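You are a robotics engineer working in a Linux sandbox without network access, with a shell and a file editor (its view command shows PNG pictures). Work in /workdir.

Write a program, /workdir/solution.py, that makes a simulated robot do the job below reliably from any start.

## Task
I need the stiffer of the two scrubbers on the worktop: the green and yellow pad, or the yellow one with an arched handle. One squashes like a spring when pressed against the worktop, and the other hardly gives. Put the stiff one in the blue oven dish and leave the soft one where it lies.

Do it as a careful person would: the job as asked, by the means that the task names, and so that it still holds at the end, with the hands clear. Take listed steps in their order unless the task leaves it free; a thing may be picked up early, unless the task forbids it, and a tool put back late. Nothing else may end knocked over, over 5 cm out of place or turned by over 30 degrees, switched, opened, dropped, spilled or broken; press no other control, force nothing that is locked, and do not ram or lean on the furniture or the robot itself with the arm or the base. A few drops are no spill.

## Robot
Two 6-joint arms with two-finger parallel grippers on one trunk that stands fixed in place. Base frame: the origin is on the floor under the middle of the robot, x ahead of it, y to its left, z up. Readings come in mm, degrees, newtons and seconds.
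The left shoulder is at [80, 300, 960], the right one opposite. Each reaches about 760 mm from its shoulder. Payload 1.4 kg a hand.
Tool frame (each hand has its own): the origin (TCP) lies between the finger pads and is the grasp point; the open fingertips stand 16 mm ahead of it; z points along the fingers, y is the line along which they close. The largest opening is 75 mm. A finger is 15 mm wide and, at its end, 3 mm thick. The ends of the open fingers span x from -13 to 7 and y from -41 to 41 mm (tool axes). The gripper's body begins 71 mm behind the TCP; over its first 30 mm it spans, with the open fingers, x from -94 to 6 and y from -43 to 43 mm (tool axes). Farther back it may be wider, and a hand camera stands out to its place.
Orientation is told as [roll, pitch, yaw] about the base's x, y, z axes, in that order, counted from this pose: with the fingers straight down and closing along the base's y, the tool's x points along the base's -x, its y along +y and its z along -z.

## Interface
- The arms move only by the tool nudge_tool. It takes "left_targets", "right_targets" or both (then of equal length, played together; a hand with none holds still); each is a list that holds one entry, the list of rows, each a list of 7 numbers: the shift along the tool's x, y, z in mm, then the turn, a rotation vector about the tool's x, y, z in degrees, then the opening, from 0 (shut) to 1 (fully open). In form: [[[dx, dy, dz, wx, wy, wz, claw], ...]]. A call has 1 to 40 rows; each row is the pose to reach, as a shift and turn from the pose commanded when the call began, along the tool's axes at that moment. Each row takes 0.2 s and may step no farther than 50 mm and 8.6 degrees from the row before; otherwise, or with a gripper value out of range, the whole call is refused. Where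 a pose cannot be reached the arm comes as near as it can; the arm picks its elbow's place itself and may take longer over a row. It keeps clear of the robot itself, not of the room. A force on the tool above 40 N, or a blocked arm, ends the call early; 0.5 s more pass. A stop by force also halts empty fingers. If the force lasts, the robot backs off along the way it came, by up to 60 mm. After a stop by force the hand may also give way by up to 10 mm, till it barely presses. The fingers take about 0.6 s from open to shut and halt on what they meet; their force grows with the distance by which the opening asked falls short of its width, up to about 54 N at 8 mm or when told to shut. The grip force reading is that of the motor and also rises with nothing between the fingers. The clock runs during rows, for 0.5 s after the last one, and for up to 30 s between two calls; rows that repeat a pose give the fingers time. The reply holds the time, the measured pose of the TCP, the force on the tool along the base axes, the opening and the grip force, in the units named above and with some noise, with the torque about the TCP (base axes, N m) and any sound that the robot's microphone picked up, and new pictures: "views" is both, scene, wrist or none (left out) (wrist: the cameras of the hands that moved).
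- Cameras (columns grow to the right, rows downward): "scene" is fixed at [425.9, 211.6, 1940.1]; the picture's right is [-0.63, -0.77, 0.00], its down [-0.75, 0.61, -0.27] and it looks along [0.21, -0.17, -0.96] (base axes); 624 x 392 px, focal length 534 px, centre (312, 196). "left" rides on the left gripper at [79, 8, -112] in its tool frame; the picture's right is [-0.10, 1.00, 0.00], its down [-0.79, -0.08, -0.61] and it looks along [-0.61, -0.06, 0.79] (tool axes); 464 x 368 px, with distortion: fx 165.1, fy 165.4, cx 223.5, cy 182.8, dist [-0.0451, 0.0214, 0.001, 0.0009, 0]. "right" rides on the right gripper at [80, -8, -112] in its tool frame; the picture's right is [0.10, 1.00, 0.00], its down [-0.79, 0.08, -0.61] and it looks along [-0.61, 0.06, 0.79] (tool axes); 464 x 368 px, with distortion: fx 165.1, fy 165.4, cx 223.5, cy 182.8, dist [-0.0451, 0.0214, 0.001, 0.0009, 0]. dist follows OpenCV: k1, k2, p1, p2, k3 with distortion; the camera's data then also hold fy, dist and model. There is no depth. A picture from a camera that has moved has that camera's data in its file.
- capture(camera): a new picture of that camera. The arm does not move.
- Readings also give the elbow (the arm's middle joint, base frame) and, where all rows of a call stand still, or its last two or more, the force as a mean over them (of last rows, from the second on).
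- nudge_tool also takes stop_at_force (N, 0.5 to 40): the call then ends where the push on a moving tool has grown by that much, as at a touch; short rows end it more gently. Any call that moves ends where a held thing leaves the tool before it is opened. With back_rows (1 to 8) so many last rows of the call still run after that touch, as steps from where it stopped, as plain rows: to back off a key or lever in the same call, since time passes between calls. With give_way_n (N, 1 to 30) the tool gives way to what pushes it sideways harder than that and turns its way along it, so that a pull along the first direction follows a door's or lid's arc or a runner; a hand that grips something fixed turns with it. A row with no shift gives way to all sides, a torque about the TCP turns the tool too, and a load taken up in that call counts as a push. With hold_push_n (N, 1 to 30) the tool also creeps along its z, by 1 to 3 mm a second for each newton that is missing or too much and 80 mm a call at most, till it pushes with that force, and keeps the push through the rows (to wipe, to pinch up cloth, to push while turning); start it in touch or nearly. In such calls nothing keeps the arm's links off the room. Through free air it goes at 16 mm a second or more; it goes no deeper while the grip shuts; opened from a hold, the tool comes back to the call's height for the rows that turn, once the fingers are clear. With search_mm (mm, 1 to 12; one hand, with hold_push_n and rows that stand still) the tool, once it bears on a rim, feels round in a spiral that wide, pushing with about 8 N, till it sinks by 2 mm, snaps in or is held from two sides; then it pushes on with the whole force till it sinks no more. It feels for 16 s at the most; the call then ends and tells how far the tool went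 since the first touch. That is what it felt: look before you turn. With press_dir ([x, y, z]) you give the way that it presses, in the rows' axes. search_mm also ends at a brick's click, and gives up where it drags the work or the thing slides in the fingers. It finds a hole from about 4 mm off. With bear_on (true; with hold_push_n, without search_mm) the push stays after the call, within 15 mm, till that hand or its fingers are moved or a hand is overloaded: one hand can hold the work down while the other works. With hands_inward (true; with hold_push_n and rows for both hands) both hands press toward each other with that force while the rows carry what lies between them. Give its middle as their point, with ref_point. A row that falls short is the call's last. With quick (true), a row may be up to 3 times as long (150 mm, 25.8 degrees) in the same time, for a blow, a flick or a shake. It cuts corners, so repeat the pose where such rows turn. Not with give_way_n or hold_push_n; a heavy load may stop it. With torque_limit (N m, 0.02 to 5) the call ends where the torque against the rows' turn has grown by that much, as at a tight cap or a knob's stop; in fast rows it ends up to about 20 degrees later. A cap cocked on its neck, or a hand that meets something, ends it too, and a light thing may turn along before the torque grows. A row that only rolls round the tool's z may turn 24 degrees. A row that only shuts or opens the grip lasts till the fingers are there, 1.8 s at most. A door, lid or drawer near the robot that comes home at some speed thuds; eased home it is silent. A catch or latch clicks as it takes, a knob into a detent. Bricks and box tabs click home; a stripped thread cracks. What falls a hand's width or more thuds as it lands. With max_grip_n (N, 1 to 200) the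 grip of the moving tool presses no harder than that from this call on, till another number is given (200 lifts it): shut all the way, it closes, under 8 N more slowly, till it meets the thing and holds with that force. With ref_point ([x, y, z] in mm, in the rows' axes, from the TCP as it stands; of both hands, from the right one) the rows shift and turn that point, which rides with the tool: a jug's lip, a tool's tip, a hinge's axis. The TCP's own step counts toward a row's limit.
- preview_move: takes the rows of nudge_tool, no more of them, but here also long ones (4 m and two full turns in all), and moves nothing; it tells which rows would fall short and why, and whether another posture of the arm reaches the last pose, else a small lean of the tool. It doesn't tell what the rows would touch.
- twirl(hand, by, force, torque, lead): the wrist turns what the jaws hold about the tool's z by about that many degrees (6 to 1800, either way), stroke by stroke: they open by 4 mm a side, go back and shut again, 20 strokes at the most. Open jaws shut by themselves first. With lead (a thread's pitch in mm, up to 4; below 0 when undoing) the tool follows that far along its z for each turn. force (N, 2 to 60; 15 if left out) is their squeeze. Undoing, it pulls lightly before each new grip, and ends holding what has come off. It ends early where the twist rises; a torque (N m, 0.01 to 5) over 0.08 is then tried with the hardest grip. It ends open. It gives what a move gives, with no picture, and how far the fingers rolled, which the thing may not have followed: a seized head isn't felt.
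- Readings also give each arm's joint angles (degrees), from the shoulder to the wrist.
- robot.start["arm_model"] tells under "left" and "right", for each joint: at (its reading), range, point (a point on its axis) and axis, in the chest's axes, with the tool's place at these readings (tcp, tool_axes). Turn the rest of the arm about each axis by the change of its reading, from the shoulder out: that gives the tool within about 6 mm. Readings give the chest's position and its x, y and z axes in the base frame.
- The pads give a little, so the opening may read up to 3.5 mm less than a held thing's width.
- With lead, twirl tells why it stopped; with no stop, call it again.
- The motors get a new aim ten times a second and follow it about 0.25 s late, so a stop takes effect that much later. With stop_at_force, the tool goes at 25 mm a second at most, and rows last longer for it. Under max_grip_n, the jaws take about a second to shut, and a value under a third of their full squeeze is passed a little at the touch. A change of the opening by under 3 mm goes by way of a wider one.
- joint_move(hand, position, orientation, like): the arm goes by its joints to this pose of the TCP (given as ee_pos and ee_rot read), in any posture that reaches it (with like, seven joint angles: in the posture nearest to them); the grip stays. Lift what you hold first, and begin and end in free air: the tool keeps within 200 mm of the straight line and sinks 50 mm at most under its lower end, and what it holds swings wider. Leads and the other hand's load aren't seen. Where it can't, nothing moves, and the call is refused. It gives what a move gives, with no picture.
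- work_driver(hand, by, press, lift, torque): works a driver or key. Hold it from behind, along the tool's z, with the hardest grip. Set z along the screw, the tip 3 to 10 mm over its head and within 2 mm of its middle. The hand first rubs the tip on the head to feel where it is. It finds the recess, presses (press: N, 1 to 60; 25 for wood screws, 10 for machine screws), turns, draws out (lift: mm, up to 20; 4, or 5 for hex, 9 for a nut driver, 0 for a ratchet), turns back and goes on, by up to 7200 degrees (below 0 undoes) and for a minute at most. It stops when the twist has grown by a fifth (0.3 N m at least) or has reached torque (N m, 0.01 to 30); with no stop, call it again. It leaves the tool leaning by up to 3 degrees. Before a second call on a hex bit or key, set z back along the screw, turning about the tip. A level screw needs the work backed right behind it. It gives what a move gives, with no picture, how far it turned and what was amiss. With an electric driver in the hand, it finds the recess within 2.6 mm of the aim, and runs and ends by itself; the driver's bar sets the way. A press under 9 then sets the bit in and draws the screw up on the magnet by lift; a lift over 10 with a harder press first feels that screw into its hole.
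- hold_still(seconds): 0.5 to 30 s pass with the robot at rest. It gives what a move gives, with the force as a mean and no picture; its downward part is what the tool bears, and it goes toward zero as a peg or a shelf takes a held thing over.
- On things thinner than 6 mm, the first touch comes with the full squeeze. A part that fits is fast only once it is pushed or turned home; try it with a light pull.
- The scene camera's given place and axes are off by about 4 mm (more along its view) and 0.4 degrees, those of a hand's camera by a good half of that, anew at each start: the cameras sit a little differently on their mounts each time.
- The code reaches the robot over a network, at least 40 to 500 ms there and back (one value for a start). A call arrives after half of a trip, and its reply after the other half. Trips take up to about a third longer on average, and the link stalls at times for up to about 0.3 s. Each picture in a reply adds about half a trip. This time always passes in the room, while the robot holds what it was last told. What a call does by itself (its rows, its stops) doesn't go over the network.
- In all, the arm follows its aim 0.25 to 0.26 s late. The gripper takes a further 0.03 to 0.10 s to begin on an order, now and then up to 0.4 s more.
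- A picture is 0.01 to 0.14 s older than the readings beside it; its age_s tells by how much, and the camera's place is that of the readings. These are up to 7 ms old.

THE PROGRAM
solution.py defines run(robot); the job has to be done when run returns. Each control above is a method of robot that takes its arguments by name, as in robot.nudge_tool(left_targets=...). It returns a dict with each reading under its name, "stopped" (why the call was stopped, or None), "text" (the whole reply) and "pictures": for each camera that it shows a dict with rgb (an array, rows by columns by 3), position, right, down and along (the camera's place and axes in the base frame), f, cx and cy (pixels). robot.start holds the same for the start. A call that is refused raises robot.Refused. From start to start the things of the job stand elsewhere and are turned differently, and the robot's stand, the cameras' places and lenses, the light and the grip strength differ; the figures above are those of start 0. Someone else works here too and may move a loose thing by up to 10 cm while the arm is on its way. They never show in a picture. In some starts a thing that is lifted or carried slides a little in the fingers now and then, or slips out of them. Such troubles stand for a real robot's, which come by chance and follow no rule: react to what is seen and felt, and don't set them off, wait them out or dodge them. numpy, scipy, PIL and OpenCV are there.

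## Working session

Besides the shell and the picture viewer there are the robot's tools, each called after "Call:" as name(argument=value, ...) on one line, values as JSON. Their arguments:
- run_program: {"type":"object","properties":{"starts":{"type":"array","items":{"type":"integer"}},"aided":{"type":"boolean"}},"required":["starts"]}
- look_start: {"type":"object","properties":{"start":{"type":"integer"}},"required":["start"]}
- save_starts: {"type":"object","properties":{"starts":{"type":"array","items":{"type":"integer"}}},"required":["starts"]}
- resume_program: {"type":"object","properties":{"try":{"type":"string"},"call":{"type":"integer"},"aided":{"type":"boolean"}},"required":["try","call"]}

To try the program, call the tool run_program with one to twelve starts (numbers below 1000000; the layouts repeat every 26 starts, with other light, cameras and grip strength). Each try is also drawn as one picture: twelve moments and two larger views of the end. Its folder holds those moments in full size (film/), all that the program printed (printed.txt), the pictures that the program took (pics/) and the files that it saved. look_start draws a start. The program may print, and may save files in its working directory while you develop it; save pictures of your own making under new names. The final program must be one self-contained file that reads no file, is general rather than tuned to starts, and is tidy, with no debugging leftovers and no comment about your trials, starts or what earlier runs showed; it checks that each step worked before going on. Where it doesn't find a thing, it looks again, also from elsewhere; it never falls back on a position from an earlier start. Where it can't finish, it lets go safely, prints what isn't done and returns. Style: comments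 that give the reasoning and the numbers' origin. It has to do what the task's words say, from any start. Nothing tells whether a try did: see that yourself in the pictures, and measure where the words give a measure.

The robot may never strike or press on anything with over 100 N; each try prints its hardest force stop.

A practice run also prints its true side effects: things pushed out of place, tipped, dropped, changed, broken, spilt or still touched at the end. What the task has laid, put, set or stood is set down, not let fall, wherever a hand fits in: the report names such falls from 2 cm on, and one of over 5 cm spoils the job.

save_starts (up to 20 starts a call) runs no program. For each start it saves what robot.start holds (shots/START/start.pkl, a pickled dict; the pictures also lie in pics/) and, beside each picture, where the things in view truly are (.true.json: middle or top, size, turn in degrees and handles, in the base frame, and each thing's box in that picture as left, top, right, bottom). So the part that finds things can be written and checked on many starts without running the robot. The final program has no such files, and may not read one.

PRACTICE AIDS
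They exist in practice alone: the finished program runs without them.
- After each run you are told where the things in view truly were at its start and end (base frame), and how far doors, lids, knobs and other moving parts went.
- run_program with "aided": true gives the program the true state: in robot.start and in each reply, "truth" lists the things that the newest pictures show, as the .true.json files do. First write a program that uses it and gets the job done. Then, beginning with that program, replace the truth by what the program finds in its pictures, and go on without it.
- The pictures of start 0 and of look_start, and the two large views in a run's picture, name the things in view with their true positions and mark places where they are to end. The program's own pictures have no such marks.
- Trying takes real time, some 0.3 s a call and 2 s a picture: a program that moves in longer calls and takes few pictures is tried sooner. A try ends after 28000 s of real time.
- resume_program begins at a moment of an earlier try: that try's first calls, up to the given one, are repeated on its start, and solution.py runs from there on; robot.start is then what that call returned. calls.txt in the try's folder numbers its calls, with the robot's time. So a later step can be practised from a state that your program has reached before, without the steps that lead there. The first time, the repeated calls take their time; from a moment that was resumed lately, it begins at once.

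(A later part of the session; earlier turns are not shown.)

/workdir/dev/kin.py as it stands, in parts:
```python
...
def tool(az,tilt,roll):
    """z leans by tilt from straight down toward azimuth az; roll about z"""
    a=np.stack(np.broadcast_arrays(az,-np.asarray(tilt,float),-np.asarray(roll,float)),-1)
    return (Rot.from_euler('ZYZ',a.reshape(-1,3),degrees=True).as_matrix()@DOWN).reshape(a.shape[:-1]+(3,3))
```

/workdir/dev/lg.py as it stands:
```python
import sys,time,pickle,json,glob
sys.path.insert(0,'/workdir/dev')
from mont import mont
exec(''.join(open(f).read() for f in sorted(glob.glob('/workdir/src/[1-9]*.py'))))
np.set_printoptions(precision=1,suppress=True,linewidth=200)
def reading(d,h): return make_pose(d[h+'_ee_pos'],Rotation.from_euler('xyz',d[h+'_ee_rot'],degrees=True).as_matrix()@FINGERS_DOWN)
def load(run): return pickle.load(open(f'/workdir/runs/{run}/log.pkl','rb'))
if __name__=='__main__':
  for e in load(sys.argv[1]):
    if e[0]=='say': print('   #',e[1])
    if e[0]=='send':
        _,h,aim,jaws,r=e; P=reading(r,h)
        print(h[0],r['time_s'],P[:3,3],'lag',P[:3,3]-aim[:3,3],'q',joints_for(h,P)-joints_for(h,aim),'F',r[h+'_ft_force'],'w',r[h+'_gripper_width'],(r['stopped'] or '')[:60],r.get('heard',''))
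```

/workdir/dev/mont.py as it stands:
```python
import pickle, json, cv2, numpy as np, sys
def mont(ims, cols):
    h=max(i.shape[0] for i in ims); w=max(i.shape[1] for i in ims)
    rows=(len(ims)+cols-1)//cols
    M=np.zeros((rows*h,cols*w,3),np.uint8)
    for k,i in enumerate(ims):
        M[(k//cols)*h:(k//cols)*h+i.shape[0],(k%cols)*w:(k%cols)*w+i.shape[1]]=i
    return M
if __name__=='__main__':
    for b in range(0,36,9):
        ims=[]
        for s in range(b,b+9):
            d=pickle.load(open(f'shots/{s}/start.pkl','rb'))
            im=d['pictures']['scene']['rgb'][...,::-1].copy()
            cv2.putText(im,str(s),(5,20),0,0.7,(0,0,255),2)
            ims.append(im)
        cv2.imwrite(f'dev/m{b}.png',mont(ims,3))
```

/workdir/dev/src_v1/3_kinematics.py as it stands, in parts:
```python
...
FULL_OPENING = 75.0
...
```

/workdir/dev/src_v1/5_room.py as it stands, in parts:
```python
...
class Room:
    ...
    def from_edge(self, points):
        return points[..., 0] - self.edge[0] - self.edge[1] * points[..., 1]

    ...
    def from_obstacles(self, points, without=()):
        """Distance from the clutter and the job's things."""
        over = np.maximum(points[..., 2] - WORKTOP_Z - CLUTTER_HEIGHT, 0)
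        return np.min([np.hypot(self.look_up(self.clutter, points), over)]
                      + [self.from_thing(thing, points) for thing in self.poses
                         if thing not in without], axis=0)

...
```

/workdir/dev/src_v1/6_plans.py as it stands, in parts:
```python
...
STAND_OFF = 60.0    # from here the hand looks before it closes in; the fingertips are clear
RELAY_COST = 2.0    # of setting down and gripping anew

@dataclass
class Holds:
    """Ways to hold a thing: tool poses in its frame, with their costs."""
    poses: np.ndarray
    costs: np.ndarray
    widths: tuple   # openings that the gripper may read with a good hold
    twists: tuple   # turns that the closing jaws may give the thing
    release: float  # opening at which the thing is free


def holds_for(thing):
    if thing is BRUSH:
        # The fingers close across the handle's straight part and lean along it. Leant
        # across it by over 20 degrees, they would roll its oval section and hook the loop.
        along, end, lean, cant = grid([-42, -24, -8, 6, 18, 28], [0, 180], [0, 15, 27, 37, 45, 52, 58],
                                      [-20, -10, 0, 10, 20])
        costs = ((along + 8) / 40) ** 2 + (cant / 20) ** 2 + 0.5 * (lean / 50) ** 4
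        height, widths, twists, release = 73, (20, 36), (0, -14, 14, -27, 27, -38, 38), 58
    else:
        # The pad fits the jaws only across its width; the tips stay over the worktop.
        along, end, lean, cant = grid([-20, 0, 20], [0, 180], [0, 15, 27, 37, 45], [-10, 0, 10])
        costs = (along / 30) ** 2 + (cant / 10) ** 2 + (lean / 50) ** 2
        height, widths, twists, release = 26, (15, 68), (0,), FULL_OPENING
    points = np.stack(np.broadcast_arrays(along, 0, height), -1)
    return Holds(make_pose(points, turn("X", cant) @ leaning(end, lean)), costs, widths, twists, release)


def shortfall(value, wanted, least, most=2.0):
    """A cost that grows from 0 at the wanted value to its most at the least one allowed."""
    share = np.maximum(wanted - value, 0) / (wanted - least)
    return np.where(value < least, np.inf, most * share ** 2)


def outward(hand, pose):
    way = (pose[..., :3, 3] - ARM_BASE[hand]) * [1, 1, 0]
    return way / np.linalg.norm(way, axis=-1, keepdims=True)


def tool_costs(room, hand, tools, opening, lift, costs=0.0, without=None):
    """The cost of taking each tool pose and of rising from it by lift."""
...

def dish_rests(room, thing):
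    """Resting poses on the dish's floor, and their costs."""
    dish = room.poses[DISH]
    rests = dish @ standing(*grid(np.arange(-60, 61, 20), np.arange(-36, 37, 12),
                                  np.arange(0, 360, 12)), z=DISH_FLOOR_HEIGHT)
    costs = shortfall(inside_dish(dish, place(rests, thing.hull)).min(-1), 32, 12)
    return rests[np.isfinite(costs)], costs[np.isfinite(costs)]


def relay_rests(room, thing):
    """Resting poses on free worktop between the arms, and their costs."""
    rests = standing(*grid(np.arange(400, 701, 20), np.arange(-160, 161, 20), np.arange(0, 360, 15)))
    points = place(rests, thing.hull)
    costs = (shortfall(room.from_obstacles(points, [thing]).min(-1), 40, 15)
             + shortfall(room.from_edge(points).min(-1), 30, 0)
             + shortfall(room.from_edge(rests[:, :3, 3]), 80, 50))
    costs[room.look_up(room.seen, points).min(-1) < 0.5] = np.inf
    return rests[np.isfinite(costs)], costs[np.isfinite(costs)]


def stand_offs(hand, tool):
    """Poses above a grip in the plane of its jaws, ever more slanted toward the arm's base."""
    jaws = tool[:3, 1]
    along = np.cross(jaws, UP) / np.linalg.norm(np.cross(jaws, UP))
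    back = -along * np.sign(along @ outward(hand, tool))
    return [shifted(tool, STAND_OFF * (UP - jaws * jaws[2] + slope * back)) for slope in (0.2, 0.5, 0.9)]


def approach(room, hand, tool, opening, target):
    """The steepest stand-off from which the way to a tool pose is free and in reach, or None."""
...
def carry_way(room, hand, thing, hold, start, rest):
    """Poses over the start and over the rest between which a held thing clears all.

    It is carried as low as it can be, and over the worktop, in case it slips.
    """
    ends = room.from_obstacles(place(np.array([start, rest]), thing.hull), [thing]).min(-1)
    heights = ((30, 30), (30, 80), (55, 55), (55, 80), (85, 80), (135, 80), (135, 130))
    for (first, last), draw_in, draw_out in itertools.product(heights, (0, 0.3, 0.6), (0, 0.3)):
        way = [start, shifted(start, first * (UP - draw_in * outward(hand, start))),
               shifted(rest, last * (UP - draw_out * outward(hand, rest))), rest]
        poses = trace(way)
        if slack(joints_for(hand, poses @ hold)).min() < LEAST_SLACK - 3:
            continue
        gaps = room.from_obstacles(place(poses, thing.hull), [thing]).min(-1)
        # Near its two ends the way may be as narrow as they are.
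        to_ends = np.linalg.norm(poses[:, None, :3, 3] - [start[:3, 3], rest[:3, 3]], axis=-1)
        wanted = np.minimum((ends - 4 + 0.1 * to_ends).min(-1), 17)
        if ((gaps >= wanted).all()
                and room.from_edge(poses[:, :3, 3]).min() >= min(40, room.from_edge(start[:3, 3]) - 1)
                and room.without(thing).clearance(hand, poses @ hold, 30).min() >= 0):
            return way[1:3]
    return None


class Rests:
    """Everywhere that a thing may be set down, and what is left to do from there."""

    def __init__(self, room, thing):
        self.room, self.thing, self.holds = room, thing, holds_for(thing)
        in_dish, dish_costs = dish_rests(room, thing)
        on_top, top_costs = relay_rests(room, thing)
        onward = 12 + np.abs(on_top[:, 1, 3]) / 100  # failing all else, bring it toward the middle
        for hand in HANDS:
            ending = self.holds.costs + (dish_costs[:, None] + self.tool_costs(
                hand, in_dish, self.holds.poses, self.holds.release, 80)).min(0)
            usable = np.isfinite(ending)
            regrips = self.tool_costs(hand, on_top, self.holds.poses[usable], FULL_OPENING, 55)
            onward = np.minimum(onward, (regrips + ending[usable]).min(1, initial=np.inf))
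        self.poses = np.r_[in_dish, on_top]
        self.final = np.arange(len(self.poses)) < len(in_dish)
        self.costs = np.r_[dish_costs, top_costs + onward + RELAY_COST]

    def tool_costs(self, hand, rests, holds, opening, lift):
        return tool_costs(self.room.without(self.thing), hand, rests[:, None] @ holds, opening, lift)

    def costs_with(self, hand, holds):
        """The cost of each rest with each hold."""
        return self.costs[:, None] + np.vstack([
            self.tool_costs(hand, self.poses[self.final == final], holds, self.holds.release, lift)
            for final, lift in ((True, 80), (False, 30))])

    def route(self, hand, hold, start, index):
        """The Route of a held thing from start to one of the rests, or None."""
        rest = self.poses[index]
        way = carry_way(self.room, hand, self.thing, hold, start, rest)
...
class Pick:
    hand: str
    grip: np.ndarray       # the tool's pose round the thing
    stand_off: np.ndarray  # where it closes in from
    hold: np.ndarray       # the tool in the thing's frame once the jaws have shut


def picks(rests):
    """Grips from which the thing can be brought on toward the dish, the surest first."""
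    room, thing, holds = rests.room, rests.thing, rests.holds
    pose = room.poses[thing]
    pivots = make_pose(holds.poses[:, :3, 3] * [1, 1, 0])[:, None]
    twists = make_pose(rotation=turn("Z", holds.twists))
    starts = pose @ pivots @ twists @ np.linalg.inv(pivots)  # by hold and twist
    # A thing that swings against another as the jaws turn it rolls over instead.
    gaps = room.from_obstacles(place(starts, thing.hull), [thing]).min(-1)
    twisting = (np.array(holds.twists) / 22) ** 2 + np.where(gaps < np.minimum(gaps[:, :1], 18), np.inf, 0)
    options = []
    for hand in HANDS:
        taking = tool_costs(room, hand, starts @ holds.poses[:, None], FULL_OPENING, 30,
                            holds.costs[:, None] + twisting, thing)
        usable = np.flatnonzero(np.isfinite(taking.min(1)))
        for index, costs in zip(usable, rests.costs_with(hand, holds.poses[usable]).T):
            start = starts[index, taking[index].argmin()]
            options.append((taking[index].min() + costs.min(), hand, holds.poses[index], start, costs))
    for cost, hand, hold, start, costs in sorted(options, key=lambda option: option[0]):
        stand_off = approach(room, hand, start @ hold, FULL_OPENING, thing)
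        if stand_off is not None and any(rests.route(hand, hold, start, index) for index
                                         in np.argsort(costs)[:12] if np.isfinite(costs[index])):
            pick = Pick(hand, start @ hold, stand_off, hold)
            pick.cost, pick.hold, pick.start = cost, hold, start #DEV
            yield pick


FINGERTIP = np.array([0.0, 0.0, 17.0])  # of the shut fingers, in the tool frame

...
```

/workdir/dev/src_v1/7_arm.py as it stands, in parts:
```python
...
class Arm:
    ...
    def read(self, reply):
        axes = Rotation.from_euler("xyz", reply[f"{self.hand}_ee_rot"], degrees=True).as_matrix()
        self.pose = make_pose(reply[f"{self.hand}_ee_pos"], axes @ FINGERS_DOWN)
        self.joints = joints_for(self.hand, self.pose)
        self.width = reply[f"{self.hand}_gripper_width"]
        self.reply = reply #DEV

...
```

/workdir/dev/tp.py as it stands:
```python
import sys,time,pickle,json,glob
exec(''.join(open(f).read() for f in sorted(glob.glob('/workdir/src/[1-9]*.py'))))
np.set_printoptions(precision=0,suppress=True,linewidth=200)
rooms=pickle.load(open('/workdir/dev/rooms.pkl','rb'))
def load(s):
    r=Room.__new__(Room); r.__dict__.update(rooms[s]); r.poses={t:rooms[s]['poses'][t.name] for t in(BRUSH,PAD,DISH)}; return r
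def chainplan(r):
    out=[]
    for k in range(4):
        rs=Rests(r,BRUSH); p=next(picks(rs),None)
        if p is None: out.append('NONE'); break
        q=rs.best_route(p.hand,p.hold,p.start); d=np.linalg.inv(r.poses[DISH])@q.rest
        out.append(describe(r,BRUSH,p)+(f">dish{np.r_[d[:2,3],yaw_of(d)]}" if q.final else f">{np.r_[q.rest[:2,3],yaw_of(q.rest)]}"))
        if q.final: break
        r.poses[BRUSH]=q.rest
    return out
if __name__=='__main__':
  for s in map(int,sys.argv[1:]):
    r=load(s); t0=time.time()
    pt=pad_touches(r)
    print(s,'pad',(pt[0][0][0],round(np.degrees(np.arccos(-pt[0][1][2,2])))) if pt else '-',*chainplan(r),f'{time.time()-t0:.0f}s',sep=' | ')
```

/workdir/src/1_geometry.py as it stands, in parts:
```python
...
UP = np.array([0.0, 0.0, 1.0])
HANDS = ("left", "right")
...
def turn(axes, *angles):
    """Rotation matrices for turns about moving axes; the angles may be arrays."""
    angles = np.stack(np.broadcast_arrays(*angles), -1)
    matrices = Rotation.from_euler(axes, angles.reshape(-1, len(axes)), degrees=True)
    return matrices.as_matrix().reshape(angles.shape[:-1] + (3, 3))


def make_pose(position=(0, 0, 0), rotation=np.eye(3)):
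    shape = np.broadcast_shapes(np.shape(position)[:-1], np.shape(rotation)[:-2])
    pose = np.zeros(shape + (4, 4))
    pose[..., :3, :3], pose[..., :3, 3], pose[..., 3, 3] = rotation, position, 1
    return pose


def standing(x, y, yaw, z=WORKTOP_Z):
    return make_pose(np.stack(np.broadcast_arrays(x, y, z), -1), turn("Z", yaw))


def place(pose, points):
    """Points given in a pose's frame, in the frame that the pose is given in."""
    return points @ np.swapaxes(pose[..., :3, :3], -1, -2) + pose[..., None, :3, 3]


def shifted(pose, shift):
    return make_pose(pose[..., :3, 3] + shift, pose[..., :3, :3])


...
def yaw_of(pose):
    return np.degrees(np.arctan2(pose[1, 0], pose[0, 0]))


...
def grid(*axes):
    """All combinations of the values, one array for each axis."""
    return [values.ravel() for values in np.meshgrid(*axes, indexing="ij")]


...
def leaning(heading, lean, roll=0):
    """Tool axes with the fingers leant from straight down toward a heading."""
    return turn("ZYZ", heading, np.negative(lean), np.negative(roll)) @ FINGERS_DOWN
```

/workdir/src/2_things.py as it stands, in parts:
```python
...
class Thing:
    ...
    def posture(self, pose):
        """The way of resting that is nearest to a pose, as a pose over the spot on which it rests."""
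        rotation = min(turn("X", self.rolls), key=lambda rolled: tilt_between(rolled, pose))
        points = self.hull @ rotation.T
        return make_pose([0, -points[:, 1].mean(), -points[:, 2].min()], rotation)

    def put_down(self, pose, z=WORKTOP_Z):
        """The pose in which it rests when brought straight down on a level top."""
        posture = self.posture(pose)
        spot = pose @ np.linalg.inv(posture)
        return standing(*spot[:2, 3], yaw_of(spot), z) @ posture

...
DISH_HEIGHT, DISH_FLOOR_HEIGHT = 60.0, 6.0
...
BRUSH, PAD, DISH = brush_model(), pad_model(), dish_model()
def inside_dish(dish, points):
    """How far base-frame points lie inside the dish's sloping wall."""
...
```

```bash
cd /workdir && cat > dev/ed.py <<'E'
def sub(f,a,b,n=1):
    f='/workdir/src/'+f
    s=open(f).read(); assert s.count(a)==n,(f,a,s.count(a))
    open(f,'w').write(s.replace(a,b))
def between_marks(f,a,b,new):
    f='/workdir/src/'+f
    s=open(f).read(); i=s.index(a); j=s.index(b,i) if b else len(s)
    open(f,'w').write(s[:i]+new+s[j:])
E
python3 - <<'E'
import sys; sys.path.insert(0,'/workdir/dev')
from ed import *
f='6_plans.py'
between_marks(f,'@dataclass\nclass Holds','def shortfall','''@dataclass
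class Holds:
    """Ways to hold a thing: tool poses in its frame, with their costs."""
    poses: np.ndarray
    costs: np.ndarray
    widths: tuple   # openings that the gripper may read with a good hold
    twists: tuple   # turns that the closing jaws may give the thing
    opening: float  # with which the jaws close in
    release: float  # opening at which the thing is free


def holds_for(thing, posture):
    """The jaws close across a thing's length, and the fingers lean along it."""
    side = np.sign(np.round(posture[2, 1]))
    if thing is PAD:
        # The pad fits the jaws only across its width; the tips stay over the worktop.
        along, end, lean, cant = grid([-20, 0, 20], [0, 180], [0, 15, 27, 37, 45], [-10, 0, 10])
        costs = (along / 30) ** 2 + (cant / 10) ** 2 + (lean / 50) ** 2
        spot, jaws = (0, 26), ((15, 68), (0,), FULL_OPENING, FULL_OPENING)
    elif side == 0:
        # On the handle's straight part. Canted across it by over 20 degrees, the fingers
        # would roll its oval section and hook the loop.
        along, end, lean, cant = grid([-42, -24, -8, 6, 18, 28], [0, 180], [0, 15, 27, 37, 45, 52, 58],
                                      [-20, -10, 0, 10, 20])
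        costs = ((along + 8) / 40) ** 2 + (cant / 20) ** 2 + 0.5 * (lean / 50) ** 4
        spot, jaws = (0, 73), ((20, 36), (0, -14, 14, -27, 27, -38, 38), FULL_OPENING, 58)
    else:
        # Where the brush lies on its side, one finger goes into the loop's 30 mm gap.
        along, end, lean, cant = grid([-24, -8, 6], [0, 180], [0, 15, 27, 37, 45, 52],
                                      side * np.array([0, 10, 20, 30]))
        costs = ((along + 8) / 40) ** 2 + (cant * side / 12 - 1) ** 2 + 0.5 * (lean / 50) ** 4
        spot, jaws = (8 * side, 73), ((12, 26), (0, -12, 12, -22, 22), 42, 42)
    points = np.stack(np.broadcast_arrays(along, *spot), -1)
    axes = posture[:3, :3].T @ turn("X", cant) @ leaning(end, lean)
    return Holds(make_pose(points, axes), costs, *jaws)


''')
sub(f,'''def dish_rests(room, thing):''','''def dish_rests(room, thing, posture):''')
sub(f,'''np.arange(0, 360, 12)), z=DISH_FLOOR_HEIGHT)''','''np.arange(0, 360, 12)), z=DISH_FLOOR_HEIGHT) @ posture''')
sub(f,'''def relay_rests(room, thing):''','''def relay_rests(room, thing, posture):''')
sub(f,'''    rests = standing(*grid(np.arange(400, 701, 20), np.arange(-160, 161, 20), np.arange(0, 360, 15)))
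''','''    rests = standing(*grid(np.arange(400, 701, 20), np.arange(-160, 161, 20),
                           np.arange(0, 360, 15))) @ posture
''')
sub(f,'''        self.room, self.thing, self.holds = room, thing, holds_for(thing)
        in_dish, dish_costs = dish_rests(room, thing)
        on_top, top_costs = relay_rests(room, thing)
''','''        posture = thing.posture(room.poses[thing])
        self.room, self.thing, self.holds = room, thing, holds_for(thing, posture)
        in_dish, dish_costs = dish_rests(room, thing, posture)
        on_top, top_costs = relay_rests(room, thing, posture)
''')
sub(f,'''self.holds.poses[usable], FULL_OPENING, 55)''','''self.holds.poses[usable], self.holds.opening, 55)''')
sub(f,'''    pivots = make_pose(holds.poses[:, :3, 3] * [1, 1, 0])[:, None]
    twists = make_pose(rotation=turn("Z", holds.twists))
    starts = pose @ pivots @ twists @ np.linalg.inv(pivots)  # by hold and twist
''','''    pivots = make_pose(place(pose, holds.poses[:, :3, 3]))[:, None]
    twists = make_pose(rotation=turn("Z", holds.twists))
    starts = pivots @ twists @ np.linalg.inv(pivots) @ pose  # by hold and twist
''')
sub(f,'''starts @ holds.poses[:, None], FULL_OPENING, 30,''','''starts @ holds.poses[:, None], holds.opening, 30,''')
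sub(f,'''approach(room, hand, start @ hold, FULL_OPENING, thing)''','''approach(room, hand, start @ hold, holds.opening, thing)''')
sub(f,'''    ends = room.from_obstacles(place(np.array([start, rest]), thing.hull), [thing]).min(-1)
''','''    ends = np.array([shifted(start, 25 * UP), rest])  # at the start it may lie on something
    end_gaps = room.from_obstacles(place(ends, thing.hull), [thing]).min(-1)
''')
sub(f,'''        way = [start, shifted(start, first * (UP - draw_in * outward(hand, start))),
               shifted(rest, last * (UP - draw_out * outward(hand, rest))), rest]
''','''        rise = UP - draw_in * outward(hand, start)
        way = [shifted(start, 25 * rise), shifted(start, first * rise),
               shifted(rest, last * (UP - draw_out * outward(hand, rest))), rest]
''')
sub(f,'''poses[:, None, :3, 3] - [start[:3, 3], rest[:3, 3]], axis=-1)
        wanted = np.minimum((ends - 4''','''poses[:, None, :3, 3] - ends[:, :3, 3], axis=-1)
        wanted = np.minimum((end_gaps - 4''')
E
time python3 dev/tp.py $(seq 0 25) | cut -c1-150
```

```text
0 | pad | - | r c9.8 s-42 t58 b0 w-27>[680. -20.   0.] | l c3.7 s-42 t58 b-20 w0>dish[-20.   0. -48.] | 2s
1 | pad | - | r c5.8 s18 t-58 b-10 w0>[640.  -0. 180.] | l c2.1 s18 t-58 b10 w0>dish[40. 12. 36.] | 3s
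2 | pad | - | l c1.7 s18 t-52 b0 w0>dish[40. 12. 36.] | 2s
3 | pad | ('l', 62) | r c6.6 s-24 t58 b-20 w-14>[620.  80.  30.] | l c1.4 s-24 t45 b-10 w-14>dish[-20.   0. -36.] | 4s
4 | pad | ('r', 62) | r c5.9 s6 t-58 b-10 w0>[620. -80. 150.] | l c2.1 s28 t-58 b0 w0>dish[40. 12. 36.] | 2s
5 | pad | ('r', 50) | r c1.5 s18 t-52 b10 w0>dish[-40.  12. 144.] | 2s
6 | pad | - | r c4.8 s28 t-58 b20 w-14>dish[-40.  24. 156.] | 2s
7 | pad | ('r', 50) | r c3.2 s18 t-58 b20 w-14>dish[-40.  12. 144.] | 2s
8 | pad | ('r', 56) | r c6.4 s-8 t-58 b0 w0>[620. -40. 180.] | l c3.0 s28 t-52 b20 w0>dish[-40.   0. 132.] | 2s
9 | pad | ('r', 50) | r c4.2 s28 t-58 b-10 w0>dish[-60.  12. 132.] | 1s
10 | pad | ('l', 56) | l c2.0 s-42 t58 b-10 w0>dish[-20.   0. -36.] | 4s
11 | pad | ('r', 56) | r c6.2 s-8 t-45 b-20 w0>[ 600. -100.  135.] | l c2.1 s28 t-58 b0 w0>dish[40. 12. 36.] | 2s
12 | pad | - | r c6.7 s6 t-58 b-10 w0>[620. -80. 150.] | l c2.6 s28 t-58 b-10 w0>dish[40. 12. 36.] | 2s
13 | pad | ('l', 56) | r c4.0 s-8 t52 b0 w0>[580. -60. -15.] | l c1.3 s-24 t52 b0 w0>dish[  40.    0. -132.] | 6s
14 | pad | ('r', 56) | r c7.4 s-8 t-58 b-20 w14>[ 640.   20. -165.] | l c2.4 s18 t-52 b20 w0>dish[-40.  12. 144.] | 2s
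15 | pad | ('r', 62) | r c5.2 s-24 t52 b10 w0>[640. -80. -15.] | l c2.2 s-42 t58 b-10 w0>dish[-20.  -0. -36.] | 3s
16 | pad | ('r', 44) | r c3.7 s18 t-58 b20 w0>dish[-40.  12. 132.] | 1s
17 | pad | - | r c9.4 s-42 t58 b-10 w-14>[660. -20.   0.] | l c3.2 s-42 t58 b0 w-14>dish[  20.    0. -132.] | 2s
18 | pad | ('l', 62) | r c9.6 s28 t-58 b20 w-27>[ 620.   80. -150.] | l c1.9 s6 t-45 b20 w0>dish[-40.  12. 144.] | 3s
19 | pad | ('r', 56) | r c2.2 s28 t-58 b0 w0>dish[-40.  12. 144.] | 2s
20 | pad | ('r', 62) | r c5.9 s-24 t58 b-10 w0>[640. -40.   0.] | l c2.4 s-42 t52 b-20 w0>dish[-20.  -0. -36.] | 2s
21 | pad | ('r', 32) | r c3.4 s28 t-45 b-10 w0>dish[ -20.  -12. -156.] | 6s
22 | pad | ('r', 62) | r c3.3 s18 t-58 b20 w-14>dish[-40.  12. 144.] | 1s
23 | pad | ('r', 62) | r c5.5 s28 t-58 b-20 w0>dish[-60.  12. 132.] | 1s
24 | pad | - | r c6.6 s-8 t-52 b-20 w14>[620. -60. 150.] | l c1.9 s18 t-58 b0 w0>dish[40. 12. 36.] | 3s
25 | pad | ('r', 56) | r c9.1 s-8 t-58 b-20 w38>[ 580. -100.  135.] | l c1.8 s18 t-58 b0 w0>dish[40. 12. 36.] | 3s
real	1m7.308s
user	1m2.134s
sys	0m5.345s
```

```bash
cd /workdir && nproc && cat > dev/tf.py <<'E'
import os; os.environ['OMP_NUM_THREADS']='1'; os.environ['OPENBLAS_NUM_THREADS']='1'
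import sys; sys.path.insert(0,'/workdir/dev')
from tp import *
from multiprocessing import Pool
mode=sys.argv[1]
def one(a):
    s,k=a; rng=np.random.default_rng(s*100+k); r=load(s)
    for _ in range(200):
        r=load(s)
        if mode=='lie':
            b=r.poses[BRUSH]; d=r.poses[DISH]; t=rng.uniform(0,.6)
            xy=b[:2,3]*(1-t)+d[:2,3]*t+rng.normal(0,20,2)-[15,0]
            p=BRUSH.put_down(standing(*xy,yaw_of(b)+rng.normal(0,20))@make_pose(rotation=turn("X",rng.choice([109,-109])))); th=BRUSH
        else:
            th={'brush':BRUSH,'dish':DISH,'pad':PAD}[mode]; a=rng.uniform(0,6.28)
            p=shifted(r.poses[th],rng.uniform(40,100)*np.array([np.cos(a),np.sin(a),0]))
        pts=place(p,th.hull)
        if r.from_obstacles(pts,[th]).min()>5 and r.from_edge(pts).min()>0 and inside_dish(r.poses[DISH],pts).max()<(-5 if th is not DISH else 1e9): break
    else: return s,k,None,['skip']
    r.poses[th]=p
    return s,k,np.r_[p[:2,3],yaw_of(p),np.sign(p[2,1])],chainplan(r)
if __name__=='__main__':
    with Pool(int(os.cpu_count())) as P: res=P.map(one,[(s,k) for s in range(26) for k in range(int(sys.argv[2]))])
    ok=[r for r in res if 'dish' in r[3][-1]]
    print(len(ok),'of',len([r for r in res if r[2] is not None]))
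    for r in res:
        if 'dish' not in r[3][-1] and r[2] is not None or len(sys.argv)>3: print(r[0],r[1],r[2],*r[3],sep=' | ')
E
time python3 dev/tf.py lie 1 v | cut -c1-170
```

```text
2
21 of 26
0 | 0 | [691.  37.  66.   1.] | NONE
1 | 0 | [668.  38. 157.  -1.] | r c7.6 s6 t-45 b89 w22>[635.  47. 150.] | l c6.7 s6 t-52 b99 w22>[642.  22. 135.] | l c5.6 s-8 t-45 b89 w12>dish[ 89. -10.  72.]
2 | 0 | [626. -12. 152.   1.] | NONE
3 | 0 | [625.  48.  80.  -1.] | l c3.1 s-24 t-27 b89 w12>dish[27. -3. 60.]
4 | 0 | [ 632. -227. -159.    1.] | r c8.2 s-8 t-37 b-89 w-12>[630. -92. -75.] | l c4.9 s-8 t45 b-89 w22>dish[ -34.  -54. -168.]
5 | 0 | [ 571. -311.  130.   -1.] | r c4.5 s-8 t-45 b89 w22>dish[  9. -10.  72.]
6 | 0 | [615. -87. -99.   1.] | l c4.7 s-24 t15 b-79 w-12>dish[  69.  -10. -108.]
7 | 0 | [ 522. -227.  -72.   -1.] | NONE
8 | 0 | [ 596.  -59. -120.   -1.] | r c17.5 s6 t-52 b79 w-22>[627. -65. 120.] | l c5.5 s6 t-45 b89 w12>dish[91. -3. 84.]
9 | 0 | [ 667. -371. -159.    1.] | r c11.2 s-8 t-37 b-89 w-12>[ 630. -152.  -75.] | l c6.9 s-24 t45 b-79 w0>dish[ 91.   3. -84.]
10 | 0 | [611.  78.  12.   1.] | r c7.5 s-8 t52 b-89 w22>[655.  47. -30.] | l c6.0 s-24 t45 b-89 w0>dish[ 51.   3. -84.]
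11 | 0 | [ 598. -179. -161.   -1.] | r c9.5 s6 t-45 b89 w12>[627. -85. 120.] | l c6.6 s6 t-52 b89 w22>dish[91.  3. 96.]
12 | 0 | [ 651.  -38. -175.    1.] | l c8.8 s6 t-45 b-99 w-12>dish[-11.  -3.  96.]
13 | 0 | [ 621. -101.   68.   -1.] | l c4.3 s-24 t-45 b89 w22>dish[-14. -54.  12.]
14 | 0 | [ 631. -155.   69.   -1.] | r c7.1 s-8 t15 b89 w0>[630. -52. 105.] | l c4.5 s-8 t-45 b89 w22>dish[  9. -10.  72.]
15 | 0 | [ 659. -175.    9.   -1.] | r c8.7 s-24 t52 b89 w-12>[628. -50.  15.] | l c3.9 s-8 t37 b89 w-12>dish[-29. -10. -72.]
16 | 0 | [ 576. -200. -137.   -1.] | r c11.1 s6 t-52 b89 w0>dish[11. -3. 84.]
17 | 0 | [ 597. -160.   91.    1.] | NONE
18 | 0 | [ 665.   34. -119.    1.] | l c4.0 s-8 t0 b-79 w0>dish[  0. -67. 180.]
19 | 0 | [ 583. -272.  129.   -1.] | r c5.9 s-8 t0 b89 w0>[587. -85. 120.] | l c4.9 s6 t-45 b89 w12>dish[31. -3. 84.]
20 | 0 | [ 699. -246.   46.   -1.] | r c7.6 s-8 t37 b89 w-12>[630. -72. 105.] | l c4.7 s6 t-45 b89 w22>dish[31. -3. 84.]
21 | 0 | [ 581. -312.  167.    1.] | r c6.5 s6 t-37 b-89 w22>dish[  9.  10. -72.]
22 | 0 | [ 670. -262. -138.    1.] | r c8.9 s6 t-45 b-79 w-12>dish[ -34.  -42. -168.]
23 | 0 | [ 613. -135.  113.    1.] | NONE
24 | 0 | [579. -40.  57.   1.] | r c12.3 s-24 t45 b-89 w-22>[655.  47. -30.] | l c6.0 s-24 t45 b-89 w0>dish[ 91.   3. -84.]
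25 | 0 | [ 688. -202.  111.   -1.] | r c6.8 s-8 t-27 b89 w12>[587. -85. 120.] | l c5.0 s6 t-45 b89 w12>dish[91. -3. 84.]
real	0m19.788s
user	0m33.562s
sys	0m2.557s
```

```bash
cd /workdir && time python3 dev/tf.py brush 6 | cut -c1-170; python3 dev/tf.py dish 4 | cut -c1-170;  python3 dev/tf.py pad 3 | cut -c1-170
```

```text
143 of 156
0 | 1 | [756. -87.  64.   1.] | NONE
0 | 4 | [ 762. -189.   64.    1.] | NONE
2 | 1 | [686. -43. 141.   1.] | NONE
6 | 2 | [ 671. -180.  -97.   -1.] | NONE
9 | 5 | [ 786. -406. -169.   -1.] | NONE
12 | 2 | [ 761. -140. -171.   -1.] | NONE
12 | 3 | [ 773. -129. -171.   -1.] | NONE
18 | 2 | [ 799. -172. -119.   -1.] | NONE
18 | 4 | [ 776. -109. -119.   -1.] | NONE
22 | 4 | [ 742. -420. -125.   -1.] | NONE
25 | 2 | [ 741. -319.  105.    1.] | NONE
25 | 4 | [ 746. -241.  105.    1.] | NONE
25 | 5 | [ 759. -270.  105.    1.] | NONE
102 of 104
0 | 3 | [753. 256.  91.   1.] | r c10.6 s-42 t58 b0 w-27>[680. -20.   0.] | l c4.6 s-42 t58 b-20 w0>[680.   0. -30.] | l c4.4 s-42 t58 b10 w0>[680.   0. -45.] | l c4.5 s-
17 | 3 | [757. 231.  96.  -1.] | r c10.4 s-24 t58 b-10 w-14>[660. -60.   0.] | l c5.1 s-42 t58 b-20 w0>[680.   0. -30.] | l c4.1 s-42 t58 b10 w0>[680.   0. -30.] | l c4.1
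77 of 78
20 | 1 | [727. -88.  90.   1.] | r c8.1 s-24 t52 b-10 w0>[600. -80.  75.] | r c7.9 s-24 t52 b-10 w0>[600. -80.  75.] | r c7.9 s-24 t52 b-10 w0>[600. -80.  75.] | r c7.9 s
real	3m32.523s
user	6m10.359s
sys	0m28.761s
```

```bash
cd /workdir && wc -l src/* | tail -1 && grep -n "def holds_for\|def posture\|def put_down\|def tilt_between\|def standing" src/*.py && grep -n "holds_for(thing)\|upright(" src/*.py | cut -c1-140; ls /tmp/bash_jobs.$UID | tail -2; pgrep -fa "dev/tf.py" | head
```

```text
 1293 total
src/1_geometry.py:48:def standing(x, y, yaw, z=WORKTOP_Z):
src/1_geometry.py:98:def tilt_between(a, b):
src/2_things.py:15:    def posture(self, pose):
src/2_things.py:21:    def put_down(self, pose, z=WORKTOP_Z):
src/6_plans.py:22:def holds_for(thing, posture):
src/7_arm.py:22:def upright(pose):
src/8_job.py:83:        arm.set_jaws(max(arm.jaws, holds_for(thing).release))
src/8_job.py:128:        least, most = holds_for(thing).widths
src/8_job.py:211:            if hold is not None and arm.width > holds_for(thing).widths[0] / 2:  # never let it fall
src/8_job.py:212:                self.lower(arm, arm.reading_for(upright(arm.true_pose() @ np.linalg.inv(hold)) @ hold))
src/8_job.py:215:            self.room.poses[thing] = upright(arm.true_pose() @ np.linalg.inv(pick.hold))
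3efc72e6c7f0
```

```bash
cd /workdir && python3 - <<'E'
import sys; sys.path.insert(0,'/workdir/dev')
from ed import *
f='6_plans.py'
between_marks(f,'def holds_for','def shortfall','''def hold_poses(along, across, height, end, lean, cant):
    """Jaws across a thing's length; the fingers lean along it to one end, and are canted about it."""
    points = np.stack(np.broadcast_arrays(along, across, height), -1)
    return make_pose(points, turn("X", cant) @ leaning(end, lean))


def pad_holds():
    """The pad fits the jaws only across its width; the tips stay over the worktop."""
    along, end, lean, cant = grid([-20, 0, 20], [0, 180], [0, 15, 27, 37, 45], [-10, 0, 10])
    costs = (along / 30) ** 2 + (cant / 10) ** 2 + (lean / 50) ** 2
    return Holds(hold_poses(along, 0, 26, end, lean, cant), costs, (15, 68), (0,),
                 FULL_OPENING, FULL_OPENING)


def top_holds():
    """On the brush's handle from above. Canted by over 20 degrees, the jaws would roll it."""
    along, end, lean, cant = grid([-57, -42, -24, -8, 6, 18, 28, 42], [0, 180],
                                  [0, 15, 27, 37, 45, 52, 58, 64], [-20, -10, 0, 10, 20])
    height = np.interp(along, [-57, -42, 28, 42], [68, 73, 73, 66])  # the loop's corners are lower
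    costs = ((along + 8) / 40) ** 2 + (cant / 20) ** 2 + 0.5 * (lean / 50) ** 4
    return Holds(hold_poses(along, 0, height, end, lean, cant), costs, (20, 36),
                 (0, -14, 14, -27, 27, -38, 38), FULL_OPENING, 58)


def side_holds():
    """On the handle from either side, with one finger in the loop's 30 mm gap."""
    along, end, lean, cant, side = grid([-24, -8, 6], [0, 180], [0, 15, 27, 37, 45, 52],
                                        [70, 80, 90, 100], [-1, 1])
    costs = ((along + 8) / 40) ** 2 + ((cant - 83) / 12) ** 2 + 0.5 * (lean / 50) ** 4
    return Holds(hold_poses(along, -7 * side, 74, end, lean, side * cant), costs, (12, 26),
                 (0, -12, 12, -22, 22), 42, 42)


def holds_for(thing, posture):
    """The kinds of hold for a thing that rests so: the usual one, then any for longer reach."""
    if thing is PAD:
        return [pad_holds()]
    return [top_holds(), side_holds()] if posture[2, 2] > 0.5 else [side_holds()]


''')
sub(f,'''    jaws = tool[:3, 1]
    along =''','''    jaws = tool[:3, 1]
    if abs(jaws[2]) > 0.7:  # one finger lies over the other: draw straight back
        return [shifted(tool, -STAND_OFF * tool[:3, 2])]
    along =''')
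between_marks(f,'class Rests:','    def tool_costs(self','''class Rests:
    """Everywhere that a thing may be set down, and what is left to do from there."""

    def __init__(self, room, thing, dead_ends=()):
        posture = thing.posture(room.poses[thing])
        self.room, self.thing, self.kinds = room, thing, holds_for(thing, posture)
        self.holds = holds = self.kinds[0]
        in_dish, dish_costs = dish_rests(room, thing, posture)
        on_top, top_costs = relay_rests(room, thing, posture)
        for pose in (room.poses[thing], *dead_ends):  # nothing is gained where it has lain before
            top_costs[np.abs(place(on_top - pose, thing.hull)).max((1, 2)) < 30] = np.inf
        onward = 12 + np.abs(on_top[:, 1, 3]) / 100  # failing all else, bring it toward the middle
        for hand in HANDS:
            ending = holds.costs + (dish_costs[:, None] + self.tool_costs(
                hand, in_dish, holds.poses, holds.release, 80)).min(0)
            usable = np.isfinite(ending)
            regrips = self.tool_costs(hand, on_top, holds.poses[usable], holds.opening, 55)
            onward = np.minimum(onward, (regrips + ending[usable]).min(1, initial=np.inf))
        self.poses = np.r_[in_dish, on_top]
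        self.final = np.arange(len(self.poses)) < len(in_dish)
        self.costs = np.r_[dish_costs, top_costs + onward + RELAY_COST]

''')
sub(f,'''    hand: str
    grip''','''    hand: str
    kind: Holds
    grip''')
sub(f,'''def picks(rests):
    """Grips from which the thing can be brought on toward the dish, the surest first."""
    room, thing, holds = rests.room, rests.thing, rests.holds
''','''def picks(rests, holds):
    """Grips from which the thing can be brought on toward the dish, the surest first."""
    room, thing = rests.room, rests.thing
''')
sub(f,'''        usable = np.flatnonzero(np.isfinite(taking.min(1)))
''','''        usable = np.flatnonzero(np.isfinite(taking.min(1)))
''')
sub(f,'''pick = Pick(hand, start @ hold''','''pick = Pick(hand, holds, start @ hold''')
sub(f,'''FINGERTIP =''','''def best_pick(rests):
    return next((pick for holds in rests.kinds for pick in picks(rests, holds)), None)


FINGERTIP =''')
E
sed -i 's/rs=Rests(r,BRUSH); p=next(picks(rs),None)/rs=Rests(r,BRUSH,dead); p=best_pick(rs); dead.append(r.poses[BRUSH])/; s/^    out=\[\]$/    out=[]; dead=[]/' dev/tp.py
cat > /tmp/t.py <<'E'
import sys; sys.path.insert(0,'/workdir/dev')
from lg import *
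h=side_holds(); 
for k in (0,1,6,7): print(h.poses[k][:3,3],'fingers',np.round(h.poses[k][:3,2],2).tolist())
E
python3 /tmp/t.py; time python3 dev/tp.py $(seq 0 25) | cut -c1-150
```

```text
[-24.   7.  74.] fingers [0.0, -0.94, -0.34]
[-24.  -7.  74.] fingers [0.0, 0.94, -0.34]
[-24.   7.  74.] fingers [0.0, -0.98, 0.17]
[-24.  -7.  74.] fingers [0.0, 0.98, 0.17]
0 | pad | - | r c8.4 s-42 t64 b0 w-14>[680.   0.   0.] | l c3.3 s-24 t64 b-10 w0>dish[-20.   0. -60.] | 4s
1 | pad | - | r c5.8 s6 t-64 b-10 w0>[640. -20. 165.] | l c1.9 s18 t-58 b0 w0>dish[40. 12. 36.] | 6s
2 | pad | - | l c1.7 s18 t-52 b0 w0>dish[40. 12. 36.] | 4s
3 | pad | ('l', 62) | r c6.5 s-24 t64 b-20 w-14>[620.  80.  15.] | l c0.8 s-24 t45 b-10 w0>dish[-20.   0. -36.] | 9s
4 | pad | ('r', 62) | r c5.9 s6 t-58 b-10 w0>[620. -80. 150.] | l c2.1 s28 t-58 b0 w0>dish[40. 12. 36.] | 4s
5 | pad | ('r', 50) | r c1.5 s18 t-52 b10 w0>dish[-40.  12. 144.] | 3s
6 | pad | - | r c3.2 s28 t-64 b10 w-14>dish[-40.  12. 144.] | 4s
7 | pad | ('r', 50) | r c3.2 s18 t-58 b20 w-14>dish[-40.  12. 144.] | 4s
8 | pad | ('r', 56) | r c6.1 s-8 t-52 b-10 w0>[ 620. -120.  150.] | l c3.1 s28 t-64 b10 w0>dish[-40.   0. 132.] | 4s
9 | pad | ('r', 50) | r c2.6 s28 t-64 b0 w0>dish[-40.  12. 144.] | 1s
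10 | pad | ('l', 56) | l c2.0 s-42 t58 b-10 w0>dish[-20.   0. -36.] | 7s
11 | pad | ('r', 56) | r c4.9 s42 t-64 b0 w0>dish[-60.   0. 120.] | 2s
12 | pad | - | r c6.4 s18 t-58 b0 w0>[640. -80. 165.] | l c3.0 s28 t-64 b0 w0>dish[40.  0. 48.] | 5s
13 | pad | ('l', 56) | r c4.0 s-8 t52 b0 w0>[580. -60. -15.] | l c1.3 s-24 t52 b0 w0>dish[  40.    0. -132.] | 13s
14 | pad | ('r', 56) | r c6.9 s-8 t-52 b-20 w14>[ 620. -120.  135.] | l c2.7 s28 t-64 b-10 w0>dish[40. 12. 36.] | 4s
15 | pad | ('r', 62) | r c5.2 s-24 t52 b10 w0>[640. -80. -15.] | l c2.2 s-42 t58 b-10 w0>dish[-20.  -0. -36.] | 6s
16 | pad | ('r', 44) | r c3.2 s28 t-64 b10 w0>dish[-40.  -0. 132.] | 3s
17 | pad | - | r c7.7 s-24 t64 b0 w-14>[680.  20.  15.] | l c3.1 s-42 t64 b0 w-14>dish[  40.   -0. -132.] | 3s
18 | pad | ('l', 62) | r c8.1 s28 t-64 b20 w-14>[640.  -0. 180.] | l c2.0 s18 t-58 b10 w0>dish[-40.  12. 144.] | 8s
19 | pad | ('r', 56) | r c2.2 s28 t-58 b0 w0>dish[-40.  12. 144.] | 4s
20 | pad | ('r', 62) | r c5.9 s-24 t58 b-10 w0>[640. -40.   0.] | l c2.4 s-42 t52 b-20 w0>dish[-20.  -0. -36.] | 4s
21 | pad | ('r', 32) | r c1.9 s42 t-45 b0 w0>dish[ -20.  -12. -156.] | 12s
22 | pad | ('r', 62) | r c3.3 s18 t-58 b20 w-14>dish[-40.  12. 144.] | 2s
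23 | pad | ('r', 62) | r c3.6 s42 t-64 b0 w14>dish[-40.  12. 144.] | 2s
24 | pad | - | r c6.6 s-8 t-52 b-20 w14>[620. -60. 150.] | l c1.9 s18 t-58 b0 w0>dish[40. 12. 36.] | 7s
25 | pad | ('r', 56) | r c8.5 s-8 t-64 b-20 w27>[ 580. -100.  135.] | l c1.8 s18 t-58 b0 w0>dish[40. 12. 36.] | 5s
real	2m9.515s
user	1m55.152s
sys	0m14.465s
```

```bash
cd /workdir && cat > /tmp/t2.py <<'E'
import sys; sys.argv=['x','brush']; sys.path.insert(0,'/workdir/dev')
import tf
from multiprocessing import Pool
cases=[(0,1),(0,4),(2,1),(6,2),(9,5),(12,2),(12,3),(18,2),(18,4),(22,4),(25,2),(25,4),(25,5)]
with Pool(2) as P:
    for r in P.map(tf.one,cases): print(r[0],r[1],r[2],*r[3],sep=' | ')
tf.mode='dish'
for c in [(0,3),(17,3)]: r=tf.one(c); print(r[0],r[1],r[2],*r[3],sep=' | ')
tf.mode='pad'
for c in [(20,1)]: r=tf.one(c); print(r[0],r[1],r[2],*r[3],sep=' | ')
E
time python3 /tmp/t2.py | cut -c1-200;  python3 dev/tf.py lie 1 | cut -c1-170
```

```text
0 | 1 | [756. -87.  64.   1.] | r c11.9 s-57 t64 b-20 w-27>[680.  40.  15.] | l c3.4 s-24 t64 b-10 w0>dish[-20.   0. -60.]
0 | 4 | [ 762. -189.   64.    1.] | r c11.3 s-42 t64 b-20 w-27>[680.  20.  15.] | l c3.6 s-24 t64 b-10 w-14>dish[-20.   0. -60.]
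2 | 1 | [686. -43. 141.   1.] | l c3.2 s28 t-64 b-10 w0>dish[40. 12. 36.]
6 | 2 | [ 671. -180.  -97.   -1.] | r c11.9 s42 t58 b20 w38>[580. -40. -15.] | l c0.9 s-24 t45 b-10 w0>dish[-20.  -0. -36.]
9 | 5 | [ 786. -406. -169.   -1.] | r c5.8 s42 t-64 b10 w-14>dish[-20.   0. 144.]
12 | 2 | [ 761. -140. -171.   -1.] | r c8.1 s28 t-64 b-10 w0>[640. -80. 150.] | l c2.7 s18 t-64 b-10 w0>dish[40. 12. 36.]
12 | 3 | [ 773. -129. -171.   -1.] | r c9.4 s42 t-64 b-10 w0>[640. -60. 150.] | l c2.5 s18 t-64 b-10 w0>dish[40. 12. 36.]
18 | 2 | [ 799. -172. -119.   -1.] | r c4.7 s6 t0 b80 w0>[640.  40. -30.] | l c1.5 s-24 t52 b-10 w0>dish[-40.   0. -48.]
18 | 4 | [ 776. -109. -119.   -1.] | r c4.7 s6 t0 b80 w0>[640.  40. -30.] | l c1.5 s-24 t52 b-10 w0>dish[-40.   0. -48.]
22 | 4 | [ 742. -420. -125.   -1.] | r c1.5 s6 t0 b70 w0>dish[  40.    0. -132.]
25 | 2 | [ 741. -319.  105.    1.] | r c9.9 s-8 t-64 b-20 w38>[ 580. -100.  135.] | l c1.8 s18 t-58 b0 w0>dish[40. 12. 36.]
25 | 4 | [ 746. -241.  105.    1.] | r c2.8 s-8 t-15 b-70 w0>[ 560. -100.  120.] | l c1.6 s18 t-52 b-10 w0>dish[40. 12. 36.]
25 | 5 | [ 759. -270.  105.    1.] | r c3.2 s-24 t-15 b-80 w0>[ 560. -100.  120.] | l c1.6 s18 t-52 b-10 w0>dish[40. 12. 36.]
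0 | 3 | [753. 256.  91.   1.] | r c8.8 s-24 t64 b0 w-14>[680. -20.   0.] | l c3.8 s-42 t64 b-10 w0>dish[ 20.   0. -72.]
17 | 3 | [757. 231.  96.  -1.] | r c8.8 s-42 t64 b0 w-14>[680.   0.   0.] | l c4.1 s-42 t64 b10 w-14>dish[  20.    0. -120.]
20 | 1 | [727. -88.  90.   1.] | r c6.9 s-24 t58 b10 w-14>[ 620. -160.  -45.] | l c3.0 s-57 t64 b0 w0>dish[-20.  -0. -36.]
20 of 26
0 | 0 | [691.  37.  66.   1.] | NONE
2 | 0 | [626. -12. 152.   1.] | NONE
7 | 0 | [ 522. -227.  -72.   -1.] | NONE
8 | 0 | [ 596.  -59. -120.   -1.] | NONE
17 | 0 | [ 597. -160.   91.    1.] | NONE
23 | 0 | [ 613. -135.  113.    1.] | NONE
real	0m39.885s
user	0m59.975s
sys	0m5.874s
```

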